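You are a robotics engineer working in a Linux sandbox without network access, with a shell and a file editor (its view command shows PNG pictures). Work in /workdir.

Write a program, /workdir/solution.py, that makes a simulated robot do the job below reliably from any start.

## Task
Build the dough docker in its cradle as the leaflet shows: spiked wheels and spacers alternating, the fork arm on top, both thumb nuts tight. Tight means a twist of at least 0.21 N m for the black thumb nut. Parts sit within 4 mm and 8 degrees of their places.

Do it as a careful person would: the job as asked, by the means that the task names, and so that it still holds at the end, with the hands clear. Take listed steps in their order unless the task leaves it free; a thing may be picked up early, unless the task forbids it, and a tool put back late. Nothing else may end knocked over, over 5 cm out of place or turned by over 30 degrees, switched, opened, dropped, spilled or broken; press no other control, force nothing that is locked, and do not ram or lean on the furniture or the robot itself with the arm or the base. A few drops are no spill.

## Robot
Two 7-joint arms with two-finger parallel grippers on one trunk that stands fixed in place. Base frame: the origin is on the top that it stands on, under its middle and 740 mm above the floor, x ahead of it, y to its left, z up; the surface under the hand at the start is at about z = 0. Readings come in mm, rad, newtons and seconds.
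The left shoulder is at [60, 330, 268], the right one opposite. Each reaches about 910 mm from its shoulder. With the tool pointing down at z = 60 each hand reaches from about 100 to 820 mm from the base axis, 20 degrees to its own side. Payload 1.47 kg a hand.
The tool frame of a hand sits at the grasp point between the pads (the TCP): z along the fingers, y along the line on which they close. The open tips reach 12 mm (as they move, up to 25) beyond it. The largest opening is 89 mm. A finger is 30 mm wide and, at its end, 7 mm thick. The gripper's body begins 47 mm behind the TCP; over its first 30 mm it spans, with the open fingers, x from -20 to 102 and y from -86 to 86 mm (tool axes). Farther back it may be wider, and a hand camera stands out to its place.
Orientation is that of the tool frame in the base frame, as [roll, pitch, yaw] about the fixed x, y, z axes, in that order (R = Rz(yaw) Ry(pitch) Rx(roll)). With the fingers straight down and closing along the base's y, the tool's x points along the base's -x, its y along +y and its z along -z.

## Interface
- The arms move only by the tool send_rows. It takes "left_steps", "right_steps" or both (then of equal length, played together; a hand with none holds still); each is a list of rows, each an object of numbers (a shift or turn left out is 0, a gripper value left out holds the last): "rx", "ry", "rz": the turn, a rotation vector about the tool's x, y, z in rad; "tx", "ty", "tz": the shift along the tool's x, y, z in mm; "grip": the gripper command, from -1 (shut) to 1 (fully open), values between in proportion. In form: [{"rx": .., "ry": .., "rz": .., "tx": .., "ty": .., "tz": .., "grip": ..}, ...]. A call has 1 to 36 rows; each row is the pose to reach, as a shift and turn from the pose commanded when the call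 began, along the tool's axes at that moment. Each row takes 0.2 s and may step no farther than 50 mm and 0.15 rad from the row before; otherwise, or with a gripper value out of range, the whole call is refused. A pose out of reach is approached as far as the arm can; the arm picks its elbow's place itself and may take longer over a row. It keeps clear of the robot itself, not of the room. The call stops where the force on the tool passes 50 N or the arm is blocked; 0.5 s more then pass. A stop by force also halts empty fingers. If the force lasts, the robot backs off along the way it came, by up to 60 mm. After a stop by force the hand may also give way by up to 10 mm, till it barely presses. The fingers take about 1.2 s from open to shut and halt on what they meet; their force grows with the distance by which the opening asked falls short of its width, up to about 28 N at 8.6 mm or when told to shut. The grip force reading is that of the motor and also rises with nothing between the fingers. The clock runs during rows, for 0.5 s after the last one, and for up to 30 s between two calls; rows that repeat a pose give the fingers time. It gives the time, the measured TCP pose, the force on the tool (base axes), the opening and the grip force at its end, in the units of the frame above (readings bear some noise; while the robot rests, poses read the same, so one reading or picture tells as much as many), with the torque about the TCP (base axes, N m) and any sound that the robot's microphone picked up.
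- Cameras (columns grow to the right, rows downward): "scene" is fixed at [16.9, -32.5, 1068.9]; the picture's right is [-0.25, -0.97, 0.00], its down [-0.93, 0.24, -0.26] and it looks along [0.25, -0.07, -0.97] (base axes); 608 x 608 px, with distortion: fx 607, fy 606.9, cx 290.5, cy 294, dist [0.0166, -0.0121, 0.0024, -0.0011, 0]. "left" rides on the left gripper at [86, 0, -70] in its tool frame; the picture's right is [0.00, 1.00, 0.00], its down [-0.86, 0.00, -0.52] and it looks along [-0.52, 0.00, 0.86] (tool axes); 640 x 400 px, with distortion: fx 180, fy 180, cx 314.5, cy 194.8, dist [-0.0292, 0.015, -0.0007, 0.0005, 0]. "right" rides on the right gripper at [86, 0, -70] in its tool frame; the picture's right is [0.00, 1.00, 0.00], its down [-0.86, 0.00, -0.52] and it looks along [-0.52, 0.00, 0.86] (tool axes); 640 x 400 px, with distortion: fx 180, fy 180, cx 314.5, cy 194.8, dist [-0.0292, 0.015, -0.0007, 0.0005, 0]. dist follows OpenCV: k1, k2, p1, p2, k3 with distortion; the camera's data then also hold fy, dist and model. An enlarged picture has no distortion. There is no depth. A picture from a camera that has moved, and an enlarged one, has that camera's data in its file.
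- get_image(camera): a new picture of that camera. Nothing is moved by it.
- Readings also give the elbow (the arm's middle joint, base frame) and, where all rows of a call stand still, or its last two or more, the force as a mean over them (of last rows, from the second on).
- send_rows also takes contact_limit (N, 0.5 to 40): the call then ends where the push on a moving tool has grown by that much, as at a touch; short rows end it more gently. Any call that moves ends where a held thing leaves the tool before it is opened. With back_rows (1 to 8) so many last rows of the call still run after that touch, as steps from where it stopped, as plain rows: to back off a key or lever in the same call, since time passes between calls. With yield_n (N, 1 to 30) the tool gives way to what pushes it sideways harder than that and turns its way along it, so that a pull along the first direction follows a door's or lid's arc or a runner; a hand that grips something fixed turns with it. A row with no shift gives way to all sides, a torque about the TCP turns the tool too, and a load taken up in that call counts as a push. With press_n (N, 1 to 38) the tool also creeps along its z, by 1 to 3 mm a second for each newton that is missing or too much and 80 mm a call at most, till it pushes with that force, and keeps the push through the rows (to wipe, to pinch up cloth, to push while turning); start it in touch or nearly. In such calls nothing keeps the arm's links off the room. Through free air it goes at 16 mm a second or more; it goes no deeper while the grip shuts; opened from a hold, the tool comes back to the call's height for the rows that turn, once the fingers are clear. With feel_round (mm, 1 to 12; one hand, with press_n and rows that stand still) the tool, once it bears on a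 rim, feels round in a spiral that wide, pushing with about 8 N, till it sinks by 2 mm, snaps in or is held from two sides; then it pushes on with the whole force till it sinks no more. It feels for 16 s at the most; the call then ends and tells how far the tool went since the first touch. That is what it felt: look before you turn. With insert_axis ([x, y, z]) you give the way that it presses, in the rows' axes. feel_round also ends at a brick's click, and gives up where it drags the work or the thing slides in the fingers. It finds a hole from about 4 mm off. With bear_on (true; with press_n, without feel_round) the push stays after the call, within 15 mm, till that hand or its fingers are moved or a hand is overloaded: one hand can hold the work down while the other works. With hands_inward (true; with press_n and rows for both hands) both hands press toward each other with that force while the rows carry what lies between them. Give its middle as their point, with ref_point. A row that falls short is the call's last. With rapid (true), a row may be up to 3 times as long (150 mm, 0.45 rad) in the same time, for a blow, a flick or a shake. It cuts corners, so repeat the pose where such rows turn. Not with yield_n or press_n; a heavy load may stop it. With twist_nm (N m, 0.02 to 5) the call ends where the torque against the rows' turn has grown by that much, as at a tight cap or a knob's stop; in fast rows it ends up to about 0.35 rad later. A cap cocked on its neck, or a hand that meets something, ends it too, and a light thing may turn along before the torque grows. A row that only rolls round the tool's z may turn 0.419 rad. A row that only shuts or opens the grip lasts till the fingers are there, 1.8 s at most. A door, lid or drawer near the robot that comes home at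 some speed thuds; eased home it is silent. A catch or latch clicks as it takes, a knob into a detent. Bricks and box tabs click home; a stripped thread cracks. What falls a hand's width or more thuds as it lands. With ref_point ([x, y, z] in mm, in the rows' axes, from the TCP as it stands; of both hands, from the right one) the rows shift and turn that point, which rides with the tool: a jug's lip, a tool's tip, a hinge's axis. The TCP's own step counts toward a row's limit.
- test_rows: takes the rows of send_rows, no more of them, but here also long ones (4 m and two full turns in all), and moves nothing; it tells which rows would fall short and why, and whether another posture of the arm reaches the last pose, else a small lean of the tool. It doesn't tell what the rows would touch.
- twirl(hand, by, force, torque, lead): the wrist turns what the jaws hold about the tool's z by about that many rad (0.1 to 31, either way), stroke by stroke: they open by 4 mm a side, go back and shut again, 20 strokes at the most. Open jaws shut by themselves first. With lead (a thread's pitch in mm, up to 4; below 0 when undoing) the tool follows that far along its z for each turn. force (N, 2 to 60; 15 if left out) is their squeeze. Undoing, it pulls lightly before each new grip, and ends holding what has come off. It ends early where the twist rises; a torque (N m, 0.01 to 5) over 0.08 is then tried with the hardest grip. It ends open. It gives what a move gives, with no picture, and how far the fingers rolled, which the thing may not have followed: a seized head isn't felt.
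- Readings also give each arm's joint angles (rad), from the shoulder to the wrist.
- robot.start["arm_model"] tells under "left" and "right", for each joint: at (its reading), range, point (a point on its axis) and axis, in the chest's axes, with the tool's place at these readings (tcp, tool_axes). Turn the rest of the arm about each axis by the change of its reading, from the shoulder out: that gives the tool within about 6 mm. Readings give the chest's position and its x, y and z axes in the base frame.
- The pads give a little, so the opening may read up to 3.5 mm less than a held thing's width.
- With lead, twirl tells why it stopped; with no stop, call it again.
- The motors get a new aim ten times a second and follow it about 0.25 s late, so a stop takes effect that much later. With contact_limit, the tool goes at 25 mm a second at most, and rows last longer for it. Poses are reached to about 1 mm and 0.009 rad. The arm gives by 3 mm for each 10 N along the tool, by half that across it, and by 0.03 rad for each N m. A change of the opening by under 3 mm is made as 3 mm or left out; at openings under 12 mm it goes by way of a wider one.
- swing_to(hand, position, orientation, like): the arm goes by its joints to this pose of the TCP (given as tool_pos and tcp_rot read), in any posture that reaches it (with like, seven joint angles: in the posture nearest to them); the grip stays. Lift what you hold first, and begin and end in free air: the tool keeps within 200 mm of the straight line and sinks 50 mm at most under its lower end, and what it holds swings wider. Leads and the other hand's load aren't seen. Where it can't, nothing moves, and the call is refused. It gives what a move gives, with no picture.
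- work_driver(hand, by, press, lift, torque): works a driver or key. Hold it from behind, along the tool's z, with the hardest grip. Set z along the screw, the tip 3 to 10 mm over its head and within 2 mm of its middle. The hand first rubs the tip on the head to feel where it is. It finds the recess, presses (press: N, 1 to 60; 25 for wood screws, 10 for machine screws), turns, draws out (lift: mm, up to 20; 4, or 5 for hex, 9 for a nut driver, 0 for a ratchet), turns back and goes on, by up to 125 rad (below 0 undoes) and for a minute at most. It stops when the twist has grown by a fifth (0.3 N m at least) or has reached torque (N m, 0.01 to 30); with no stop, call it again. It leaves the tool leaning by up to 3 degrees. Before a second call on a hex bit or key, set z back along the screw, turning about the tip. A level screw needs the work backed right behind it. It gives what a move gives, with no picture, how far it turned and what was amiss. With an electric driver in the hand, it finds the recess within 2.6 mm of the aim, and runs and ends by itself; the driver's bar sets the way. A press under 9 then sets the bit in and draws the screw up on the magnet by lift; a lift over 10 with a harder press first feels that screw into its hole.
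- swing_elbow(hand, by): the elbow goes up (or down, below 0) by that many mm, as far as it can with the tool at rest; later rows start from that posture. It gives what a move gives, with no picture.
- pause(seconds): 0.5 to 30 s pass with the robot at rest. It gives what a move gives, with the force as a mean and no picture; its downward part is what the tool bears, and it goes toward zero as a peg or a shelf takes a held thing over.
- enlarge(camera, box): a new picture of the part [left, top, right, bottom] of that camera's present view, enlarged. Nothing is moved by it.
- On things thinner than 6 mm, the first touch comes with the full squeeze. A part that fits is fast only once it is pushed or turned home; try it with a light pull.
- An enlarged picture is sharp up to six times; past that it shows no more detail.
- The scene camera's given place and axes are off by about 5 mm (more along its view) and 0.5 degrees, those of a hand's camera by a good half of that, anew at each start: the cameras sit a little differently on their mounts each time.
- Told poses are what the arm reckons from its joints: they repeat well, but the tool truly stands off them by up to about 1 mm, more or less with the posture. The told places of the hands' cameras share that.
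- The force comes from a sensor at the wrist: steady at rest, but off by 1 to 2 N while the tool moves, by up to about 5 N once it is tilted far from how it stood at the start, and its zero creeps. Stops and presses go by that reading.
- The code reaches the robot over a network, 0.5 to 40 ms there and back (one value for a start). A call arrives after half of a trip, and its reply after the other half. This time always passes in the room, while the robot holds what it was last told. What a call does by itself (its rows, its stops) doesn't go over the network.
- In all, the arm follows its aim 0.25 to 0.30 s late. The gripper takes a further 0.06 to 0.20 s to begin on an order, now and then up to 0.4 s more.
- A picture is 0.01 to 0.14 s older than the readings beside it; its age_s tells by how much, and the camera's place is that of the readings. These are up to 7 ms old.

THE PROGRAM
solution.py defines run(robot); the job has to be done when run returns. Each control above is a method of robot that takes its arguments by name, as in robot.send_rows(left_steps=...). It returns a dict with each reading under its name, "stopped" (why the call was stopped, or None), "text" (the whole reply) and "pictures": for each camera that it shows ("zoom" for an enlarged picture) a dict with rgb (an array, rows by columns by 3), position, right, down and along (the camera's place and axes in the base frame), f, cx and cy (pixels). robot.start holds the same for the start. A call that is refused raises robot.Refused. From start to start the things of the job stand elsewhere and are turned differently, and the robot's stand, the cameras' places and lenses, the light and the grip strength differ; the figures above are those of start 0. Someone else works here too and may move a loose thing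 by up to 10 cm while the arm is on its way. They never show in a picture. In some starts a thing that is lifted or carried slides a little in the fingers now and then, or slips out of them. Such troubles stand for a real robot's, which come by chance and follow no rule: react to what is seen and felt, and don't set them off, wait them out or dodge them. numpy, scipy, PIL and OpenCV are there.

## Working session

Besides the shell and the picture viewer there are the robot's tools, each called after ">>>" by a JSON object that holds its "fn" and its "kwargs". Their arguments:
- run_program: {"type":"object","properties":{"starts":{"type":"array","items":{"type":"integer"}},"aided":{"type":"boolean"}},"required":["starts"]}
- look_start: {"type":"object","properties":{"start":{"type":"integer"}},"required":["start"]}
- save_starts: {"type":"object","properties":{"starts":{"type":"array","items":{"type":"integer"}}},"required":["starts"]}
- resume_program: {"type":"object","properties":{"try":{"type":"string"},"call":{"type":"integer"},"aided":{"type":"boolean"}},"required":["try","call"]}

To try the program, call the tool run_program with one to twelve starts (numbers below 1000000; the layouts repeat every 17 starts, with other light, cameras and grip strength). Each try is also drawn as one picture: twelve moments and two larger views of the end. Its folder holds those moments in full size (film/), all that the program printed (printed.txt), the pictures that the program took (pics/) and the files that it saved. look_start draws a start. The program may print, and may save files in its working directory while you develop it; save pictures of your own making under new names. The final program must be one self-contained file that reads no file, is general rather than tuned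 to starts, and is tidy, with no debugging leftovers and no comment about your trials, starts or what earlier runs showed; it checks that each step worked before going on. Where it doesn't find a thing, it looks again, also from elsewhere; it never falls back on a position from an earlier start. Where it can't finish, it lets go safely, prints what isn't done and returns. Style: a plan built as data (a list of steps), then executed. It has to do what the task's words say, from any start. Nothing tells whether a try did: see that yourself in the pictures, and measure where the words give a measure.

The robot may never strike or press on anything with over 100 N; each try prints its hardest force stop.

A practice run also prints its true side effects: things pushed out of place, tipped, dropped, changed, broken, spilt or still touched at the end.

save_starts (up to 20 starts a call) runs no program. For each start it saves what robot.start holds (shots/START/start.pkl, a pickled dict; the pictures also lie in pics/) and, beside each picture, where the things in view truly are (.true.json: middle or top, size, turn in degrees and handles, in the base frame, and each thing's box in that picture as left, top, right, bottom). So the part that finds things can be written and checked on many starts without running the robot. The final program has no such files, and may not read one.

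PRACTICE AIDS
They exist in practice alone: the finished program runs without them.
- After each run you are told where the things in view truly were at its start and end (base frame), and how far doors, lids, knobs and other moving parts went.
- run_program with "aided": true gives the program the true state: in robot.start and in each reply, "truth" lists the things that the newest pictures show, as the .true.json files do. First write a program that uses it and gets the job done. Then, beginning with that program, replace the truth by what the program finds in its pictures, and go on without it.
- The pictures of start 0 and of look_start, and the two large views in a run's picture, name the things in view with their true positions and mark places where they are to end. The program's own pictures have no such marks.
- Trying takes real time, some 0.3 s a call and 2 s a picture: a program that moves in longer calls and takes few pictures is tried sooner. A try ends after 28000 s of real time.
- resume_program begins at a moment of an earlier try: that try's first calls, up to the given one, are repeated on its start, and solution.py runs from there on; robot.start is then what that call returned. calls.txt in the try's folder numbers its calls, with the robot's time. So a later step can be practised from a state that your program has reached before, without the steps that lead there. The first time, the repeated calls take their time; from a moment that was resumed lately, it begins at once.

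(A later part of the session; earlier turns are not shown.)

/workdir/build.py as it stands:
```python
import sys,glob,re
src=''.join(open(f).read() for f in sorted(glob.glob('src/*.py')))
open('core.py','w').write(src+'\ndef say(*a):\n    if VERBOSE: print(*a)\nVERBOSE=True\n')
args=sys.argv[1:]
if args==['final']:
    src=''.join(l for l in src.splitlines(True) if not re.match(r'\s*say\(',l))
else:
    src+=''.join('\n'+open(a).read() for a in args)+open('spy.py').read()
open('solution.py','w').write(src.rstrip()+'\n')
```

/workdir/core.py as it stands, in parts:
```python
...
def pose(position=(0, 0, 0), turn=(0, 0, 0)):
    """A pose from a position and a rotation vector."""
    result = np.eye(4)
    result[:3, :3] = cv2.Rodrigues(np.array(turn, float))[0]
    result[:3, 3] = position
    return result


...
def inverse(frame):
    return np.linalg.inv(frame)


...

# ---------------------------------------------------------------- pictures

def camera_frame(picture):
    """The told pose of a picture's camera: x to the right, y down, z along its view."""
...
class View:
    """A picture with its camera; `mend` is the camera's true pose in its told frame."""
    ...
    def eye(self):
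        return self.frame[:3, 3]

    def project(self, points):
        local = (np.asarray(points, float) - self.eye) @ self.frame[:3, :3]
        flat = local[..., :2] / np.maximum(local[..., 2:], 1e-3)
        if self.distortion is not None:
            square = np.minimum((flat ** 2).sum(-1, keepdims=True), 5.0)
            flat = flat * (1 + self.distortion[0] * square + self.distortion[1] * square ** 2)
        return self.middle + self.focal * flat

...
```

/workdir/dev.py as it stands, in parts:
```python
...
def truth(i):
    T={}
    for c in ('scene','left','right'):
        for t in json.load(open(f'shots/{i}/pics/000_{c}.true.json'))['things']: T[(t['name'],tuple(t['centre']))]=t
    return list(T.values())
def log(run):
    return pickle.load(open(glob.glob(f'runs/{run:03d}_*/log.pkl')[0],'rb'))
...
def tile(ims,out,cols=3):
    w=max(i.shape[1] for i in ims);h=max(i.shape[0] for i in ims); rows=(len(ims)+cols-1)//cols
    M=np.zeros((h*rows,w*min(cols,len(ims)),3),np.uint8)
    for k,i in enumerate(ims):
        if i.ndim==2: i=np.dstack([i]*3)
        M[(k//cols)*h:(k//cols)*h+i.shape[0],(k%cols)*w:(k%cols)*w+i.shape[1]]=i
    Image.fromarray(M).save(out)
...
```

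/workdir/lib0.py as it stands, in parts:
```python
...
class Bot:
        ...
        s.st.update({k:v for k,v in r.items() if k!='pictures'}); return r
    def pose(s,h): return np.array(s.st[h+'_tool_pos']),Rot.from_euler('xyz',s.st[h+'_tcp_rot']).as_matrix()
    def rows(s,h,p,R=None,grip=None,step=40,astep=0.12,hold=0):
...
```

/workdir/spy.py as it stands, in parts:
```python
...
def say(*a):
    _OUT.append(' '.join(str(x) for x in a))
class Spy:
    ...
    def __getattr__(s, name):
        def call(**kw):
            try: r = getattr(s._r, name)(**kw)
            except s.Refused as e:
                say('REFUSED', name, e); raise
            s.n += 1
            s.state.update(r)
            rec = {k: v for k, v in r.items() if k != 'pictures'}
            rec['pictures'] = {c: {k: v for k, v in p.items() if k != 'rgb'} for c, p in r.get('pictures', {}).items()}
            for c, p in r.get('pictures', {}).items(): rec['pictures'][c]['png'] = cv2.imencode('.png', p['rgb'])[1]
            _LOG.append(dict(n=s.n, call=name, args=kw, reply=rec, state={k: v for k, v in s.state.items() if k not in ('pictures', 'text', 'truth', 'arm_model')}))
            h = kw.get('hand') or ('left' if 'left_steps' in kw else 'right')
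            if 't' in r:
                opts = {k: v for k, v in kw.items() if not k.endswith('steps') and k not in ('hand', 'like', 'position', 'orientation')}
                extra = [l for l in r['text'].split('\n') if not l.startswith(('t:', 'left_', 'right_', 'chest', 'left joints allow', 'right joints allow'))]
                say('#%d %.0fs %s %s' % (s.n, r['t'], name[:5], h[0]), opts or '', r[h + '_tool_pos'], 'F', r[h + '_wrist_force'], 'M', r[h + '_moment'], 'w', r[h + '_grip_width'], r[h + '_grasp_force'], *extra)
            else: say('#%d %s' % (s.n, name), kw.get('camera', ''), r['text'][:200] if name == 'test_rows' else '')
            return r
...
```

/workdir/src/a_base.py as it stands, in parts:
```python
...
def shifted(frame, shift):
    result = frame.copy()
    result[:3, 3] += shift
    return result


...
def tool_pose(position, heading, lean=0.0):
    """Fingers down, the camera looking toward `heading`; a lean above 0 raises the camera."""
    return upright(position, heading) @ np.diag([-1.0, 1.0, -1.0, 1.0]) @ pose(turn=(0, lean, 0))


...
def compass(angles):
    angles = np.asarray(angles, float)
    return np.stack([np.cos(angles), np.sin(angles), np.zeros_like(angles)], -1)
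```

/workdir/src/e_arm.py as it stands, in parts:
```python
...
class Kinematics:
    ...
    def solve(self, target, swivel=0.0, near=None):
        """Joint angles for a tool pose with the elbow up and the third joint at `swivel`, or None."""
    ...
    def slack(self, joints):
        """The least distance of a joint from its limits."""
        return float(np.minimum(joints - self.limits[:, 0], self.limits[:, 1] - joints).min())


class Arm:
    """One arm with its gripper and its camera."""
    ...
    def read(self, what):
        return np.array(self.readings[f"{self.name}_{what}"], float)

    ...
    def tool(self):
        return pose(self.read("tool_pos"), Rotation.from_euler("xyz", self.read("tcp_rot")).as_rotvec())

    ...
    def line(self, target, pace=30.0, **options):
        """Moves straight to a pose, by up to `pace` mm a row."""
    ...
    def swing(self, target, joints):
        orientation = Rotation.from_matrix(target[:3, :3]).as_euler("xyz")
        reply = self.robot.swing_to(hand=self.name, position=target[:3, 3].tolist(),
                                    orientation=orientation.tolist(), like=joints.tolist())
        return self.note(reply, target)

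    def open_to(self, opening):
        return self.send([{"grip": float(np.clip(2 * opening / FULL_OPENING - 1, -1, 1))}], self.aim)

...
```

>>> {"fn": "run_program", "kwargs": {"starts": [0,1,6,7,10,11,15,16], "aided": true}}

```text
start 0: the program ran to its end; ended at 18 s after 11 calls; force stops 0; side effects: none; picture: runs/010_start0/film.png
truly, at the start (base frame, mm): docker cradle middle [329.0, -205.0, 56.0], turned 37.0 degrees; docker frame middle [420.0, -465.0, 95.0], turned -90.0 degrees; spiked wheel middle [405.0, 20.0, 31.0], turned -90.0 degrees; spacer middle [300.0, -370.0, 19.0], turned -90.0 degrees; spiked wheel middle [405.0, 108.0, 31.0], turned -90.0 degrees; spacer middle [272.0, -408.0, 19.0], turned 89.0 degrees; spiked wheel middle [405.0, 196.0, 31.0], turned -90.0 degrees; spacer middle [287.0, -549.0, 19.0], turned 31.0 degrees; spiked wheel middle [315.0, 20.0, 31.0], turned -90.0 degrees; spacer middle [213.0, -510.0, 19.0], turned -136.0 degrees; spiked wheel middle [315.0, 108.0, 31.0], turned -90.0 degrees; spacer middle [138.0, -402.0, 12.0], turned 156.0 degrees; spiked wheel middle [315.0, 196.0, 31.0], turned -90.0 degrees; spacer middle [115.0, -524.0, 5.0], turned -163.0 degrees; spiked wheel middle [225.0, 20.0, 31.0], turned -90.0 degrees; fork arm middle [361.0, -460.0, 29.0], turned -90.0 degrees
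truly, at the end (base frame, mm): docker cradle middle [329.0, -205.0, 56.0], turned 37.0 degrees; docker frame middle [420.0, -465.0, 95.0], turned -90.0 degrees; spiked wheel middle [405.0, 20.0, 31.0], turned -90.0 degrees; spacer middle [300.0, -370.0, 19.0], turned -90.0 degrees; spiked wheel middle [405.0, 108.0, 31.0], turned -90.0 degrees; spacer middle [272.0, -408.0, 19.0], turned 89.0 degrees; spiked wheel middle [405.0, 196.0, 31.0], turned -90.0 degrees; spacer middle [287.0, -549.0, 19.0], turned 31.0 degrees; spiked wheel middle [315.0, 20.0, 31.0], turned -90.0 degrees; spacer middle [213.0, -510.0, 19.0], turned -136.0 degrees; spiked wheel middle [315.0, 108.0, 31.0], turned -90.0 degrees; spacer middle [138.0, -402.0, 12.0], turned 156.0 degrees; spiked wheel middle [315.0, 196.0, 31.0], turned -90.0 degrees; spacer middle [115.0, -524.0, 5.0], turned -163.0 degrees; spiked wheel middle [225.0, 20.0, 31.0], turned -90.0 degrees; fork arm middle [361.0, -460.0, 29.0], turned -90.0 degrees

start 1: the program ran to its end; ended at 17 s after 11 calls; force stops 0; side effects: none; picture: runs/010_start1/film.png
truly, at the start (base frame, mm): docker cradle middle [482.0, -241.0, 54.0], turned 176.0 degrees; docker frame middle [470.0, -465.0, 95.0], turned -90.0 degrees; spiked wheel middle [455.0, 20.0, 31.0], turned -90.0 degrees; spacer middle [324.0, -375.0, 19.0], turned -18.0 degrees; spiked wheel middle [455.0, 108.0, 31.0], turned -90.0 degrees; spacer middle [350.0, -432.0, 19.0], turned -90.0 degrees; spiked wheel middle [455.0, 196.0, 31.0], turned -90.0 degrees; spacer middle [380.0, -589.0, 19.0], turned 57.0 degrees; spiked wheel middle [365.0, 20.0, 31.0], turned -90.0 degrees; spacer middle [258.0, -556.0, 19.0], turned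 -68.0 degrees; spiked wheel middle [365.0, 108.0, 31.0], turned -90.0 degrees; spacer middle [180.0, -331.0, 5.0], turned 135.0 degrees; spiked wheel middle [365.0, 196.0, 31.0], turned -90.0 degrees; spacer middle [201.0, -474.0, 19.0], turned -96.0 degrees; spiked wheel middle [275.0, 20.0, 31.0], turned -90.0 degrees; fork arm middle [411.0, -460.0, 29.0], turned -90.0 degrees
truly, at the end (base frame, mm): docker cradle middle [482.0, -241.0, 54.0], turned 176.0 degrees; docker frame middle [470.0, -465.0, 95.0], turned -90.0 degrees; spiked wheel middle [455.0, 20.0, 31.0], turned -90.0 degrees; spacer middle [324.0, -375.0, 19.0], turned -18.0 degrees; spiked wheel middle [455.0, 108.0, 31.0], turned -90.0 degrees; spacer middle [350.0, -432.0, 19.0], turned -90.0 degrees; spiked wheel middle [455.0, 196.0, 31.0], turned -90.0 degrees; spacer middle [380.0, -589.0, 19.0], turned 57.0 degrees; spiked wheel middle [365.0, 20.0, 31.0], turned -90.0 degrees; spacer middle [258.0, -556.0, 19.0], turned -68.0 degrees; spiked wheel middle [365.0, 108.0, 31.0], turned -90.0 degrees; spacer middle [180.0, -331.0, 5.0], turned 135.0 degrees; spiked wheel middle [365.0, 196.0, 31.0], turned -90.0 degrees; spacer middle [201.0, -474.0, 19.0], turned -96.0 degrees; spiked wheel middle [275.0, 20.0, 31.0], turned -90.0 degrees; fork arm middle [411.0, -460.0, 29.0], turned -90.0 degrees

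start 6: the program ran to its end; ended at 19 s after 11 calls; force stops 0; side effects: none; picture: runs/010_start6/film.png
truly, at the start (base frame, mm): docker cradle middle [352.0, -287.0, 56.0], turned 77.0 degrees; docker frame middle [420.0, -565.0, 95.0], turned -90.0 degrees; spiked wheel middle [405.0, -80.0, 31.0], turned -90.0 degrees; spacer middle [464.0, -414.0, 19.0], turned -42.0 degrees; spiked wheel middle [405.0, 8.0, 31.0], turned -90.0 degrees; spacer middle [291.0, -642.0, 19.0], turned 127.0 degrees; spiked wheel middle [405.0, 96.0, 31.0], turned -90.0 degrees; spacer middle [279.0, -536.0, 19.0], turned -77.0 degrees; spiked wheel middle [315.0, -80.0, 31.0], turned -90.0 degrees; spacer middle [164.0, -495.0, 19.0], turned -153.0 degrees; spiked wheel middle [315.0, 8.0, 31.0], turned -90.0 degrees; spacer middle [192.0, -424.0, 19.0], turned 158.0 degrees; spiked wheel middle [315.0, 96.0, 31.0], turned -90.0 degrees; spacer middle [257.0, -490.0, 19.0], turned 118.0 degrees; spiked wheel middle [225.0, -80.0, 31.0], turned -90.0 degrees; fork arm middle [361.0, -560.0, 29.0], turned -90.0 degrees
truly, at the end (base frame, mm): docker cradle middle [352.0, -287.0, 56.0], turned 77.0 degrees; docker frame middle [420.0, -565.0, 95.0], turned -90.0 degrees; spiked wheel middle [405.0, -80.0, 31.0], turned -90.0 degrees; spacer middle [464.0, -414.0, 19.0], turned -42.0 degrees; spiked wheel middle [405.0, 8.0, 31.0], turned -90.0 degrees; spacer middle [291.0, -642.0, 19.0], turned 127.0 degrees; spiked wheel middle [405.0, 96.0, 31.0], turned -90.0 degrees; spacer middle [279.0, -536.0, 19.0], turned -77.0 degrees; spiked wheel middle [315.0, -80.0, 31.0], turned -90.0 degrees; spacer middle [164.0, -495.0, 19.0], turned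 -153.0 degrees; spiked wheel middle [315.0, 8.0, 31.0], turned -90.0 degrees; spacer middle [192.0, -424.0, 19.0], turned 158.0 degrees; spiked wheel middle [315.0, 96.0, 31.0], turned -90.0 degrees; spacer middle [257.0, -490.0, 19.0], turned 118.0 degrees; spiked wheel middle [225.0, -80.0, 31.0], turned -90.0 degrees; fork arm middle [361.0, -560.0, 29.0], turned -90.0 degrees

start 7: the program ran to its end; ended at 17 s after 11 calls; force stops 0; side effects: none; picture: runs/010_start7/film.png
truly, at the start (base frame, mm): docker cradle middle [419.0, -220.0, 56.0], turned 19.0 degrees; docker frame middle [470.0, -465.0, 95.0], turned -90.0 degrees; spiked wheel middle [455.0, 20.0, 31.0], turned -90.0 degrees; spacer middle [350.0, -370.0, 19.0], turned -90.0 degrees; spiked wheel middle [455.0, 108.0, 31.0], turned -90.0 degrees; spacer middle [350.0, -432.0, 19.0], turned -90.0 degrees; spiked wheel middle [455.0, 196.0, 31.0], turned -90.0 degrees; spacer middle [339.0, -546.0, 19.0], turned 26.0 degrees; spiked wheel middle [365.0, 20.0, 31.0], turned -90.0 degrees; spacer middle [239.0, -537.0, 19.0], turned 44.0 degrees; spiked wheel middle [365.0, 108.0, 31.0], turned -90.0 degrees; spacer middle [290.0, -470.0, 19.0], turned -148.0 degrees; spiked wheel middle [365.0, 196.0, 31.0], turned -90.0 degrees; spacer middle [217.0, -478.0, 19.0], turned -166.0 degrees; spiked wheel middle [275.0, 20.0, 31.0], turned -90.0 degrees; fork arm middle [411.0, -460.0, 29.0], turned -90.0 degrees
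truly, at the end (base frame, mm): docker cradle middle [419.0, -220.0, 56.0], turned 19.0 degrees; docker frame middle [470.0, -465.0, 95.0], turned -90.0 degrees; spiked wheel middle [455.0, 20.0, 31.0], turned -90.0 degrees; spacer middle [350.0, -370.0, 19.0], turned -90.0 degrees; spiked wheel middle [455.0, 108.0, 31.0], turned -90.0 degrees; spacer middle [350.0, -432.0, 19.0], turned -90.0 degrees; spiked wheel middle [455.0, 196.0, 31.0], turned -90.0 degrees; spacer middle [339.0, -546.0, 19.0], turned 26.0 degrees; spiked wheel middle [365.0, 20.0, 31.0], turned -90.0 degrees; spacer middle [239.0, -537.0, 19.0], turned 44.0 degrees; spiked wheel middle [365.0, 108.0, 31.0], turned -90.0 degrees; spacer middle [290.0, -470.0, 19.0], turned -148.0 degrees; spiked wheel middle [365.0, 196.0, 31.0], turned -90.0 degrees; spacer middle [217.0, -478.0, 19.0], turned -166.0 degrees; spiked wheel middle [275.0, 20.0, 31.0], turned -90.0 degrees; fork arm middle [411.0, -460.0, 29.0], turned -90.0 degrees

start 10: the program ran to its end; ended at 17 s after 11 calls; force stops 0; side effects: none; picture: runs/010_start10/film.png
truly, at the start (base frame, mm): docker cradle middle [351.0, -125.0, 56.0], turned 133.0 degrees; docker frame middle [470.0, -415.0, 95.0], turned -90.0 degrees; spiked wheel middle [455.0, 70.0, 31.0], turned -90.0 degrees; spacer middle [350.0, -320.0, 19.0], turned -90.0 degrees; spiked wheel middle [455.0, 158.0, 31.0], turned -90.0 degrees; spacer middle [355.0, -411.0, 19.0], turned 151.0 degrees; spiked wheel middle [455.0, 246.0, 31.0], turned -90.0 degrees; spacer middle [353.0, -495.0, 19.0], turned -111.0 degrees; spiked wheel middle [365.0, 70.0, 31.0], turned -90.0 degrees; spacer middle [257.0, -384.0, 19.0],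 turned -113.0 degrees; spiked wheel middle [365.0, 158.0, 31.0], turned -90.0 degrees; spacer middle [182.0, -339.0, 12.0], turned -97.0 degrees; spiked wheel middle [365.0, 246.0, 31.0], turned -90.0 degrees; spacer middle [274.0, -477.0, 19.0], turned -24.0 degrees; spiked wheel middle [275.0, 70.0, 31.0], turned -90.0 degrees; fork arm middle [411.0, -410.0, 29.0], turned -90.0 degrees
truly, at the end (base frame, mm): docker cradle middle [351.0, -125.0, 56.0], turned 133.0 degrees; docker frame middle [470.0, -415.0, 95.0], turned -90.0 degrees; spiked wheel middle [455.0, 70.0, 31.0], turned -90.0 degrees; spacer middle [350.0, -320.0, 19.0], turned -90.0 degrees; spiked wheel middle [455.0, 158.0, 31.0], turned -90.0 degrees; spacer middle [355.0, -411.0, 19.0], turned 151.0 degrees; spiked wheel middle [455.0, 246.0, 31.0], turned -90.0 degrees; spacer middle [353.0, -495.0, 19.0], turned -111.0 degrees; spiked wheel middle [365.0, 70.0, 31.0], turned -90.0 degrees; spacer middle [257.0, -384.0, 19.0], turned -113.0 degrees; spiked wheel middle [365.0, 158.0, 31.0], turned -90.0 degrees; spacer middle [182.0, -339.0, 12.0], turned -97.0 degrees; spiked wheel middle [365.0, 246.0, 31.0], turned -90.0 degrees; spacer middle [274.0, -477.0, 19.0], turned -24.0 degrees; spiked wheel middle [275.0, 70.0, 31.0], turned -90.0 degrees; fork arm middle [411.0, -410.0, 29.0], turned -90.0 degrees

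start 11: the program ran to its end; ended at 14 s after 11 calls; force stops 0; side effects: none; picture: runs/010_start11/film.png
truly, at the start (base frame, mm): docker cradle middle [330.0, -84.0, 56.0], turned 9.0 degrees; docker frame middle [420.0, -365.0, 95.0], turned -90.0 degrees; spiked wheel middle [405.0, 120.0, 31.0], turned -90.0 degrees; spacer middle [415.0, -206.0, 19.0], turned -163.0 degrees; spiked wheel middle [405.0, 208.0, 31.0], turned -90.0 degrees; spacer middle [303.0, -410.0, 19.0], turned 140.0 degrees; spiked wheel middle [405.0, 296.0, 31.0], turned -90.0 degrees; spacer middle [288.0, -487.0, 19.0], turned 44.0 degrees; spiked wheel middle [315.0, 120.0, 31.0], turned -90.0 degrees; spacer middle [170.0, -274.0, 19.0], turned 104.0 degrees; spiked wheel middle [315.0, 208.0, 31.0], turned -90.0 degrees; spacer middle [188.0, -387.0, 19.0], turned 134.0 degrees; spiked wheel middle [315.0, 296.0, 31.0], turned -90.0 degrees; spacer middle [230.0, -464.0, 19.0], turned -115.0 degrees; spiked wheel middle [225.0, 120.0, 31.0], turned -90.0 degrees; fork arm middle [361.0, -360.0, 29.0], turned -90.0 degrees
truly, at the end (base frame, mm): docker cradle middle [330.0, -84.0, 56.0], turned 9.0 degrees; docker frame middle [420.0, -365.0, 95.0], turned -90.0 degrees; spiked wheel middle [405.0, 120.0, 31.0], turned -90.0 degrees; spacer middle [415.0, -206.0, 19.0], turned -163.0 degrees; spiked wheel middle [405.0, 208.0, 31.0], turned -90.0 degrees; spacer middle [303.0, -410.0, 19.0], turned 140.0 degrees; spiked wheel middle [405.0, 296.0, 31.0], turned -90.0 degrees; spacer middle [288.0, -487.0, 19.0], turned 44.0 degrees; spiked wheel middle [315.0, 120.0, 31.0], turned -90.0 degrees; spacer middle [170.0, -274.0, 19.0],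 turned 104.0 degrees; spiked wheel middle [315.0, 208.0, 31.0], turned -90.0 degrees; spacer middle [188.0, -387.0, 19.0], turned 134.0 degrees; spiked wheel middle [315.0, 296.0, 31.0], turned -90.0 degrees; spacer middle [230.0, -464.0, 19.0], turned -115.0 degrees; spiked wheel middle [225.0, 120.0, 31.0], turned -90.0 degrees; fork arm middle [361.0, -360.0, 29.0], turned -90.0 degrees

start 15: the program ran to its end; ended at 18 s after 11 calls; force stops 0; side effects: none; picture: runs/010_start15/film.png
truly, at the start (base frame, mm): docker cradle middle [424.0, -171.0, 56.0], turned 23.0 degrees; docker frame middle [470.0, -415.0, 95.0], turned -90.0 degrees; spiked wheel middle [455.0, 70.0, 31.0], turned -90.0 degrees; spacer middle [330.0, -40.0, 19.0], turned -94.0 degrees; spiked wheel middle [455.0, 158.0, 31.0], turned -90.0 degrees; spacer middle [350.0, -382.0, 19.0], turned -90.0 degrees; spiked wheel middle [455.0, 246.0, 31.0], turned -90.0 degrees; spacer middle [345.0, -485.0, 19.0], turned 125.0 degrees; spiked wheel middle [365.0, 70.0, 31.0], turned -90.0 degrees; spacer middle [230.0, -432.0, 19.0], turned 31.0 degrees; spiked wheel middle [365.0, 158.0, 31.0], turned -90.0 degrees; spacer middle [269.0, -500.0, 19.0], turned 156.0 degrees; spiked wheel middle [365.0, 246.0, 31.0], turned -90.0 degrees; spacer middle [288.0, -444.0, 19.0], turned -90.0 degrees; spiked wheel middle [275.0, 70.0, 31.0], turned -90.0 degrees; fork arm middle [411.0, -410.0, 29.0], turned -90.0 degrees
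truly, at the end (base frame, mm): docker cradle middle [424.0, -171.0, 56.0], turned 23.0 degrees; docker frame middle [470.0, -415.0, 95.0], turned -90.0 degrees; spiked wheel middle [455.0, 70.0, 31.0], turned -90.0 degrees; spacer middle [330.0, -40.0, 19.0], turned -94.0 degrees; spiked wheel middle [455.0, 158.0, 31.0], turned -90.0 degrees; spacer middle [350.0, -382.0, 19.0], turned -90.0 degrees; spiked wheel middle [455.0, 246.0, 31.0], turned -90.0 degrees; spacer middle [345.0, -485.0, 19.0], turned 125.0 degrees; spiked wheel middle [365.0, 70.0, 31.0], turned -90.0 degrees; spacer middle [230.0, -432.0, 19.0], turned 31.0 degrees; spiked wheel middle [365.0, 158.0, 31.0], turned -90.0 degrees; spacer middle [269.0, -500.0, 19.0], turned 156.0 degrees; spiked wheel middle [365.0, 246.0, 31.0], turned -90.0 degrees; spacer middle [288.0, -444.0, 19.0], turned -90.0 degrees; spiked wheel middle [275.0, 70.0, 31.0], turned -90.0 degrees; fork arm middle [411.0, -410.0, 29.0], turned -90.0 degrees

start 16: the program ran to its end; ended at 17 s after 11 calls; force stops 0; side effects: none; picture: runs/010_start16/film.png
truly, at the start (base frame, mm): docker cradle middle [385.0, -260.0, 56.0], turned -4.0 degrees; docker frame middle [470.0, -565.0, 95.0], turned -90.0 degrees; spiked wheel middle [455.0, -80.0, 31.0], turned -90.0 degrees; spacer middle [431.0, -374.0, 19.0], turned 87.0 degrees; spiked wheel middle [455.0, 8.0, 31.0], turned -90.0 degrees; spacer middle [331.0, -528.0, 19.0], turned -180.0 degrees; spiked wheel middle [455.0, 96.0, 31.0], turned -90.0 degrees; spacer middle [349.0, -619.0, 19.0], turned -139.0 degrees; spiked wheel middle [365.0, -80.0, 31.0], turned -90.0 degrees; spacer middle [247.0, -598.0, 19.0], turned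 21.0 degrees; spiked wheel middle [365.0, 8.0, 31.0], turned -90.0 degrees; spacer middle [230.0, -452.0, 19.0], turned -125.0 degrees; spiked wheel middle [365.0, 96.0, 31.0], turned -90.0 degrees; spacer middle [288.0, -413.0, 19.0], turned 137.0 degrees; spiked wheel middle [275.0, -80.0, 31.0], turned -90.0 degrees; fork arm middle [411.0, -560.0, 29.0], turned -90.0 degrees
truly, at the end (base frame, mm): docker cradle middle [385.0, -260.0, 56.0], turned -4.0 degrees; docker frame middle [470.0, -565.0, 95.0], turned -90.0 degrees; spiked wheel middle [455.0, -80.0, 31.0], turned -90.0 degrees; spacer middle [431.0, -374.0, 19.0], turned 87.0 degrees; spiked wheel middle [455.0, 8.0, 31.0], turned -90.0 degrees; spacer middle [331.0, -528.0, 19.0], turned -180.0 degrees; spiked wheel middle [455.0, 96.0, 31.0], turned -90.0 degrees; spacer middle [349.0, -619.0, 19.0], turned -139.0 degrees; spiked wheel middle [365.0, -80.0, 31.0], turned -90.0 degrees; spacer middle [247.0, -598.0, 19.0], turned 21.0 degrees; spiked wheel middle [365.0, 8.0, 31.0], turned -90.0 degrees; spacer middle [230.0, -452.0, 19.0], turned -125.0 degrees; spiked wheel middle [365.0, 96.0, 31.0], turned -90.0 degrees; spacer middle [288.0, -413.0, 19.0], turned 137.0 degrees; spiked wheel middle [275.0, -80.0, 31.0], turned -90.0 degrees; fork arm middle [411.0, -560.0, 29.0], turned -90.0 degrees
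```

```bash
cd /workdir; cat > d2.py <<'E'
import pickle,glob,json,re,math,numpy as np,cv2
from PIL import Image
from dev import tile, truth, start
import core
from core import *
np.set_printoptions(precision=2,suppress=True,linewidth=200)
def load(run,st=None):
    f=sorted(glob.glob(f'runs/{run:03d}_start{"*" if st is None else st}/log.pkl'))[0]
    D=pickle.load(open(f,'rb')); D['pics']={}
    for c in D['calls']:
        for k,p in c['reply']['pictures'].items():
            p['rgb']=cv2.imdecode(p['png'],1); p['cam']=c['args']['camera']; p['state']=c['state']; D['pics'][c['n']]=p
    return D
def view(D,n,mend=np.eye(4)):
    p=D['pics'][n]; c=p['cam']
    if c=='scene': return View(p)
    s=D['start']; T=pose(s[c+'_tool_pos'],Rotation.from_euler('xyz',s[c+'_tcp_rot']).as_rotvec())
    mount=inverse(T)@camera_frame(s['pictures'][c])
    return View(p,mend,camera_frame(p)@inverse(mount),p['state'][c+'_grip_width'])
def ortho(v,c,z,hx,hy,res,yaw=0,grid=None):
    xs=np.arange(-hx,hx,res); ys=np.arange(hy,-hy,-res); U,V=np.meshgrid(xs,ys)
    X=np.stack([c[0]+U*np.cos(yaw)-V*np.sin(yaw),c[1]+U*np.sin(yaw)+V*np.cos(yaw),0*U+z],-1)
    uv=v.project(X).astype(np.float32)
    im=np.clip(cv2.remap(v.rgb,uv[...,0],uv[...,1],cv2.INTER_CUBIC),0,255).astype(np.uint8)
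    if grid:
        for g in np.arange(-2000,2000,grid):
            u=int(round((g+hx)/res)); w=int(round((hy-g)/res))
            if 0<=u<im.shape[1]: im[::4,u]=(255,0,0); cv2.putText(im,'%g'%g,(u+2,12),0,.4,(255,255,0))
            if 0<=w<im.shape[0]: im[w,::4]=(255,0,0); cv2.putText(im,'%g'%g,(2,w-2),0,.4,(255,255,0))
    return im
def F(i): return np.array([t for t in truth(i%17) if t['name']=='docker frame'][0]['centre'])
def label(im,s):
    im=np.ascontiguousarray(im); cv2.putText(im,str(s),(4,im.shape[0]-6),0,.5,(0,255,0),1); return im
E
python3 - <<'E'
from d2 import *
ims=[]
for i in (0,1,6,7,10,11,15,16):
    D=load(10,i); f=F(i); 
    v=view(D,max(D['pics']))
    ims.append(label(ortho(v,(f[0]-270,f[1]+630),14,190,90,0.45,yaw=math.pi/2),i))
tile(ims,'v/a.png',2)
D=load(10,0); tile([D['pics'][n]['rgb'] for n in sorted(D['pics'])[:3]],'v/b.png',3)
E
```

```text
(no output)
```

View /workdir/v/a.png

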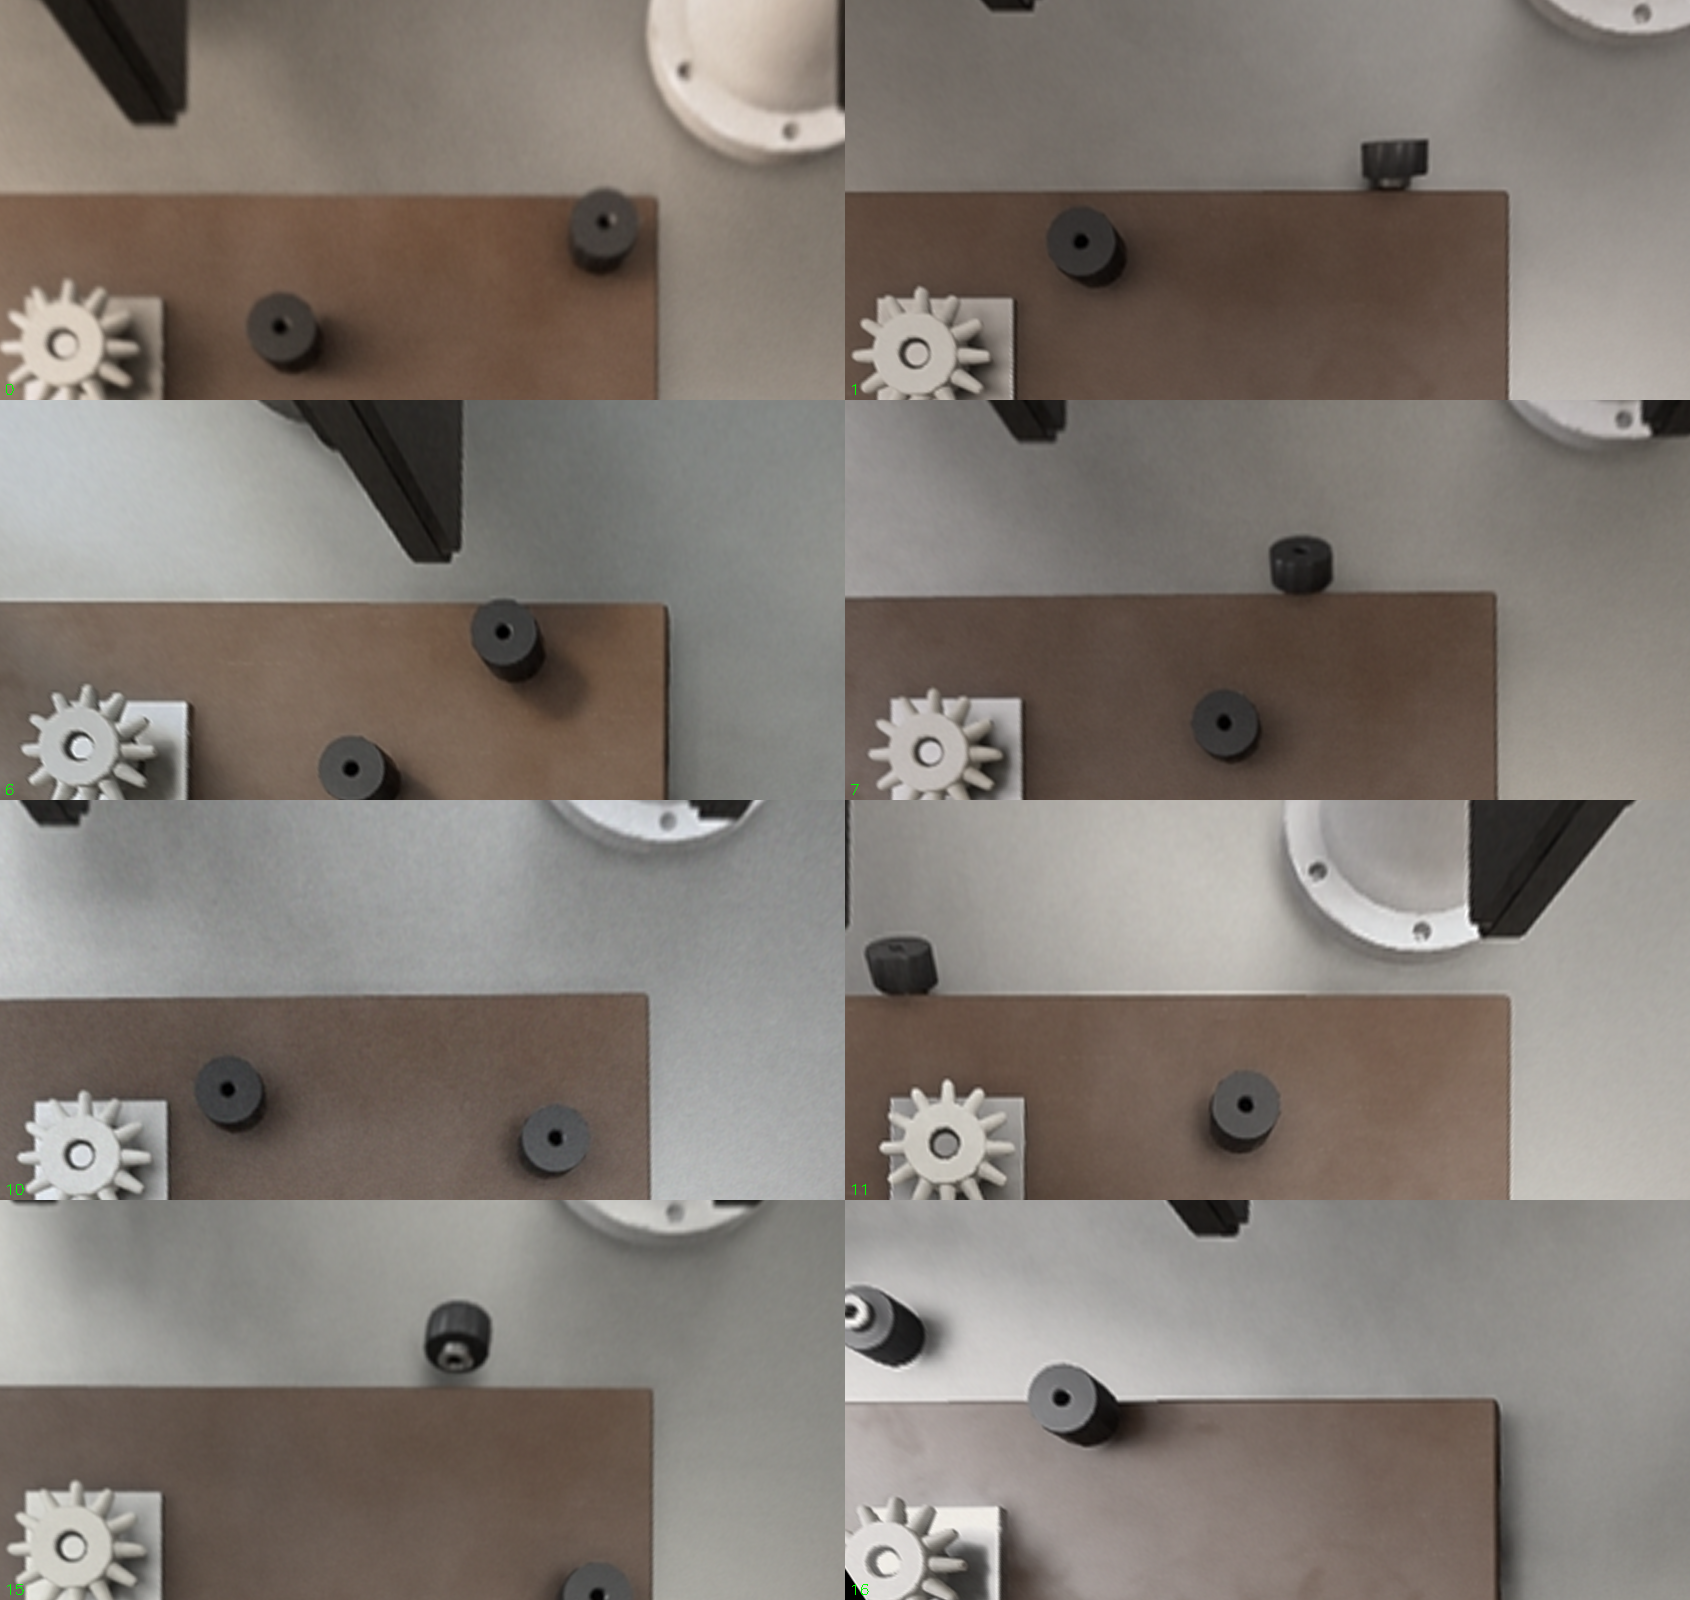

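View /workdir/v/b.png

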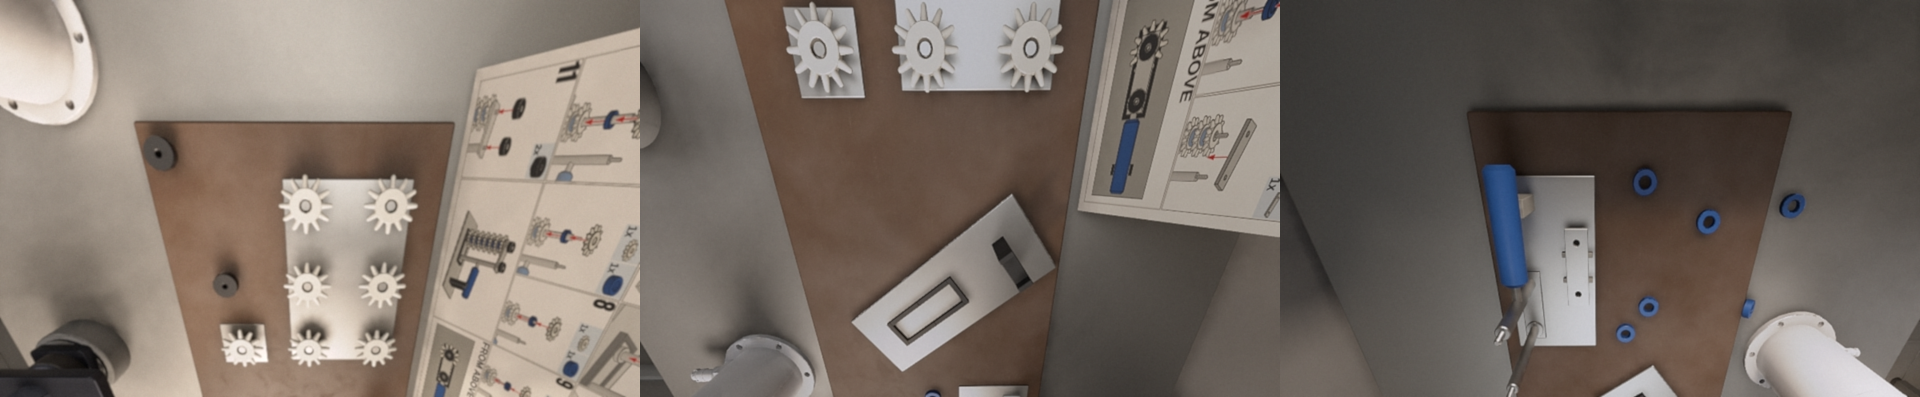

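```bash
cd /workdir
cat > e3.py <<'E'
def run(robot):
    rd=dict(robot.start); L,R=Arm(robot,rd,'left'),Arm(robot,rd,'right')
    def go(a,T,sw=0.):
        q=a.kinematics.solve(T,sw)
        if q is None or a.kinematics.slack(q)<0.02: say('no ik',q); return False
        try: a.swing(T,q)
        except robot.Refused: return False
        say('   q',q,'got',a.joints,'elbow',a.read('elbow')); return True
    go(L,tool_pose((200,480,300),math.pi))
    az=math.radians(90)
    for hd,leans in ((az+math.pi/2,(0,)),(az+math.pi,(0,-15,-30))):
      for lean in leans:
        for r in (200,170,140,120,105):
            P=np.array([60,330,25.])+r*compass(az)
            T=tool_pose(P,hd,math.radians(lean))
            H=shifted(T,np.array([0,0,100.])+compass(az)*(220-r))
            say('=== hd',round(hd-az,2),'lean',lean,'r',r, 'q',L.kinematics.solve(T))
            if go(L,H):
                if r==200: L.open_to(40)
                rep=L.line(T); say('   got',L.joints,'err',L.tool[:3,3]-P,'elbow',L.read('elbow'))
                if r in (140,105): robot.get_image(camera='scene')
                L.line(H)
E
python3 build.py e3.py
```

```text
(no output)
```

>>> {"fn": "run_program", "kwargs": {"starts": [2], "aided": true}}

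```text
start 2: the program ran to its end; ended at 107 s after 73 calls; force stops 2, the hardest at 50 N; side effects: none; picture: runs/011_start2/film.png
truly, at the start (base frame, mm): docker cradle middle [338.0, -102.0, 56.0], turned -113.0 degrees; docker frame middle [470.0, -365.0, 95.0], turned -90.0 degrees; spiked wheel middle [455.0, 120.0, 31.0], turned -90.0 degrees; spacer middle [488.0, -24.0, 19.0], turned 39.0 degrees; spiked wheel middle [455.0, 208.0, 31.0], turned -90.0 degrees; spacer middle [347.0, -434.0, 19.0], turned 180.0 degrees; spiked wheel middle [455.0, 296.0, 31.0], turned -90.0 degrees; spacer middle [325.0, -323.0, 19.0], turned -31.0 degrees; spiked wheel middle [365.0, 120.0, 31.0], turned -90.0 degrees; spacer middle [222.0, -339.0, 19.0], turned 160.0 degrees; spiked wheel middle [365.0, 208.0, 31.0], turned -90.0 degrees; spacer middle [247.0, -456.0, 19.0], turned -166.0 degrees; spiked wheel middle [365.0, 296.0, 31.0], turned -90.0 degrees; spacer middle [276.0, -290.0, 19.0], turned 78.0 degrees; spiked wheel middle [275.0, 120.0, 31.0], turned -90.0 degrees; fork arm middle [411.0, -360.0, 29.0], turned -90.0 degrees
truly, at the end (base frame, mm): docker cradle middle [338.0, -102.0, 56.0], turned -113.0 degrees; docker frame middle [470.0, -365.0, 95.0], turned -90.0 degrees; spiked wheel middle [455.0, 120.0, 31.0], turned -90.0 degrees; spacer middle [488.0, -24.0, 19.0], turned 39.0 degrees; spiked wheel middle [455.0, 208.0, 31.0], turned -90.0 degrees; spacer middle [347.0, -434.0, 19.0], turned 180.0 degrees; spiked wheel middle [455.0, 296.0, 31.0], turned -90.0 degrees; spacer middle [325.0, -323.0, 19.0], turned -31.0 degrees; spiked wheel middle [365.0, 120.0, 31.0], turned -90.0 degrees; spacer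 middle [222.0, -339.0, 19.0], turned 160.0 degrees; spiked wheel middle [365.0, 208.0, 31.0], turned -90.0 degrees; spacer middle [247.0, -456.0, 19.0], turned -166.0 degrees; spiked wheel middle [365.0, 296.0, 31.0], turned -90.0 degrees; spacer middle [276.0, -290.0, 19.0], turned 78.0 degrees; spiked wheel middle [275.0, 120.0, 31.0], turned -90.0 degrees; fork arm middle [411.0, -360.0, 29.0], turned -90.0 degrees
```

```bash
cd /workdir; grep -vE "^#.*(swing|get_image)|   q " runs/011_start2/trace.txt | awk '!/^#/ || /short|stop|near|clear/' | cut -c1-260 | sed 's/F \[.*\] w/w/'
```

```text
=== hd 1.57 lean 0 r 200 q [-1.57 -0.47  0.    3.19  0.    0.42 -1.57]
   got [-1.18 -0.52 -0.68  3.16 -0.7   0.5  -1.16] err [ 0.1 -0.8 -0.6] elbow [-12.  241.1 543. ]
=== hd 1.57 lean 0 r 170 q [-1.57 -0.7   0.    3.3   0.    0.54 -1.57]
#7 15s send_ l  [60.5, 504.3, 30.9] w 40.5 0.0 left hand out of reach, approached as far as the arm can: row 4 (row 4: joint 4 at its end (1 is at the shoulder); short by 8.0 mm and 0.0 rad)
   got [-0.8  -1.8  -1.58  3.16 -1.57  1.8  -0.78] err [0.5 4.3 5.9] elbow [-176.3  160.9  201.9]
=== hd 1.57 lean 0 r 140 q [-1.57 -1.17  0.    3.43  0.    0.88 -1.57]
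#10 20s send_ l  [60.2, 496.6, 57.8] w 40.5 0.0 left hand out of reach, approached as far as the arm can: row 4 (row 4: joint 2, 4 at its end (1 is at the shoulder); short by 16.0 mm and 0.0 rad)
   got [-0.76 -2.01 -1.44  3.16 -1.43  2.   -0.74] err [ 0.2 26.6 32.8] elbow [-170.   182.9  151. ]
=== hd 1.57 lean 0 r 120 q None
#14 25s send_ l  [60.1, 492.1, 66.3] w 40.5 0.1 left hand out of reach, approached as far as the arm can: row 4 (row 4: joint 2, 4 at its end (1 is at the shoulder); short by 30.0 mm and 0.0 rad)
   got [-0.75 -2.02 -1.36  3.16 -1.35  2.01 -0.73] err [ 0.1 42.1 41.3] elbow [-171.1  183.1  152. ]
=== hd 1.57 lean 0 r 105 q None
#17 30s send_ l  [60.4, 489.4, 71.7] w 40.5 0.1 left hand out of reach, approached as far as the arm can: row 4 (row 4: joint 2, 4 at its end (1 is at the shoulder); short by 21.0 mm and 0.0 rad)
   got [-0.75 -2.02 -1.31  3.16 -1.3   2.01 -0.73] err [ 0.4 54.4 46.7] elbow [-171.8  183.9  153.1]
=== hd 3.14 lean 0 r 200 q [-1.57 -0.47  0.    3.19  0.    0.42  0.  ]
   got [-0.73 -0.93 -1.32  3.09 -1.28  0.95  0.77] err [-0.   0.  -0.4] elbow [-143.   215.1  453. ]
=== hd 3.14 lean 0 r 170 q [-1.57 -0.7   0.    3.3   0.    0.54  0.  ]
#25 43s send_ l  [59.9, 504.2, 31.3] w 40.5 0.1 left hand out of reach, approached as far as the arm can: row 4 (row 4: joint 4 at its end (1 is at the shoulder); short by 8.0 mm and 0.0 rad)
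   got [-0.81 -1.79 -1.58  3.16 -1.57  1.8   0.79] err [-0.1  4.2  6.3] elbow [-174.9  159.9  202.2]
=== hd 3.14 lean 0 r 140 q [-1.57 -1.17  0.    3.43  0.    0.88  0.  ]
#28 49s send_ l  [60.6, 496.4, 57.0] w 40.5 0.1 left hand out of reach, approached as far as the arm can: row 4 (row 4: joint 2, 4 at its end (1 is at the shoulder); short by 16.0 mm and 0.0 rad)
   got [-0.77 -2.01 -1.44  3.17 -1.43  2.    0.83] err [ 0.6 26.4 32. ] elbow [-169.   180.9  149.9]
=== hd 3.14 lean 0 r 120 q None
#32 54s send_ l  [59.9, 491.4, 66.1] w 40.5 0.0 left hand out of reach, approached as far as the arm can: row 4 (row 4: joint 2, 4 at its end (1 is at the shoulder); short by 30.0 mm and 0.0 rad)
   got [-0.75 -2.02 -1.36  3.16 -1.35  2.02  0.84] err [-0.1 41.4 41.1] elbow [-172.   185.1  151. ]
=== hd 3.14 lean 0 r 105 q None
#35 60s send_ l  [60.2, 489.2, 71.6] w 40.5 0.1 left hand out of reach, approached as far as the arm can: row 4 (row 4: joint 2, 4 at its end (1 is at the shoulder); short by 21.0 mm and 0.0 rad)
   got [-0.74 -2.02 -1.31  3.16 -1.3   2.01  0.84] err [ 0.2 54.2 46.6] elbow [-173.1  184.   153.9]
=== hd 3.14 lean -15 r 200 q [-1.57 -0.24  0.    2.97  0.    0.68  0.  ]
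   got [-1.53 -0.25 -0.04  2.97 -0.02  0.68  0.02] err [-0.1  0.5  1.6] elbow [ 56.8 307.9 565. ]
=== hd 3.14 lean -15 r 170 q [-1.57 -0.36  0.    3.07  0.    0.7   0.  ]
   got [-1.53 -0.37 -0.05  3.06 -0.03  0.71  0.02] err [-0.  -0.1  2. ] elbow [ 55.  273.  560.2]
=== hd 3.14 lean -15 r 140 q [-1.57 -0.52  0.    3.17  0.    0.75  0.  ]
   got [-1.31 -0.55 -0.39  3.16 -0.31  0.78  0.2 ] err [-0.   1.8  1.6] elbow [ 12.8 228.  543.8]
=== hd 3.14 lean -15 r 120 q [-1.57 -0.66  0.    3.24  0.    0.82  0.  ]
   got [-0.87 -1.04 -1.2   3.16 -1.04  1.24  0.65] err [-0.1  1.7  1.8] elbow [-134.1  174.   430.7]
=== hd 3.14 lean -15 r 105 q [-1.57 -0.79  0.    3.29  0.    0.9   0.  ]
#53 84s send_ l  [60.3, 442.0, 30.8] w 39.6 0.0 left hand out of reach, approached as far as the arm can: row 6 (row 6: the arm would meet the robot's body; short by 8.0 mm and 0.0 rad)
   got [-0.83 -1.42 -1.38  3.16 -1.2   1.6   0.75] err [0.3 7.  5.8] elbow [-173.   153.2  321. ]
=== hd 3.14 lean -30 r 200 q [-1.57 -0.    0.    2.74  0.    0.93  0.  ]
   got [-1.5  -0.01 -0.08  2.73  0.    0.95 -0.  ] err [-0.2 -0.2  3. ] elbow [ 60.2 379.9 561. ]
=== hd 3.14 lean -30 r 170 q [-1.57 -0.09  0.    2.84  0.    0.91  0.  ]
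#61 93s send_ l  [60.1, 500.8, 28.2] w 39.6 0.0 stops so far: 1, the hardest at 50 N stopped in row 4 (left hand): the force on the tool passed its limit at 50 N (the readings are from after the stop); the commanded pose
   got [-1.46 -0.09 -0.12  2.83 -0.01  0.93  0.01] err [0.1 0.8 3.2] elbow [ 57. 356. 565.]
#62 95s send_ l  [60.4, 550.2, 124.7] w 39.6 0.0 stops so far: 1, the hardest at 50 N
=== hd 3.14 lean -30 r 140 q [-1.57 -0.18  0.    2.94  0.    0.9   0.  ]
#64 97s send_ l  [60.1, 472.5, 28.0] w 39.6 0.1 stops so far: 2, the hardest at 50 N stopped in row 5 (left hand): the force on the tool passed its limit at 50 N (the readings are from after the stop); the commanded pose 
   got [-1.48 -0.18 -0.1   2.93 -0.02  0.93  0.02] err [0.1 2.5 3. ] elbow [ 55.1 328.  565.9]
#66 99s send_ l  [59.7, 550.0, 125.1] w 39.6 0.0 stops so far: 2, the hardest at 50 N
=== hd 3.14 lean -30 r 120 q [-1.57 -0.26  0.    3.01  0.    0.91  0.  ]
#68 101s send_ l  [59.6, 452.0, 28.2] w 40.5 0.8 stops so far: 2, the hardest at 50 N
   got [-1.5  -0.27 -0.08  3.   -0.03  0.93  0.02] err [-0.4  2.   3.2] elbow [ 54.1 303.  564. ]
#69 102s send_ l  [59.8, 549.4, 124.9] w 39.6 0.0 stops so far: 2, the hardest at 50 N
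=== hd 3.14 lean -30 r 105 q [-1.57 -0.32  0.    3.06  0.    0.92  0.  ]
#71 105s send_ l  [60.2, 438.0, 28.1] w 40.5 0.8 stops so far: 2, the hardest at 50 N
   got [-1.51 -0.33 -0.07  3.05 -0.03  0.93  0.02] err [0.2 3.  3.1] elbow [ 53.8 285.2 562.1]
#73 107s send_ l  [59.6, 547.3, 121.3] w 39.6 0.0 stops so far: 2, the hardest at 50 N
```

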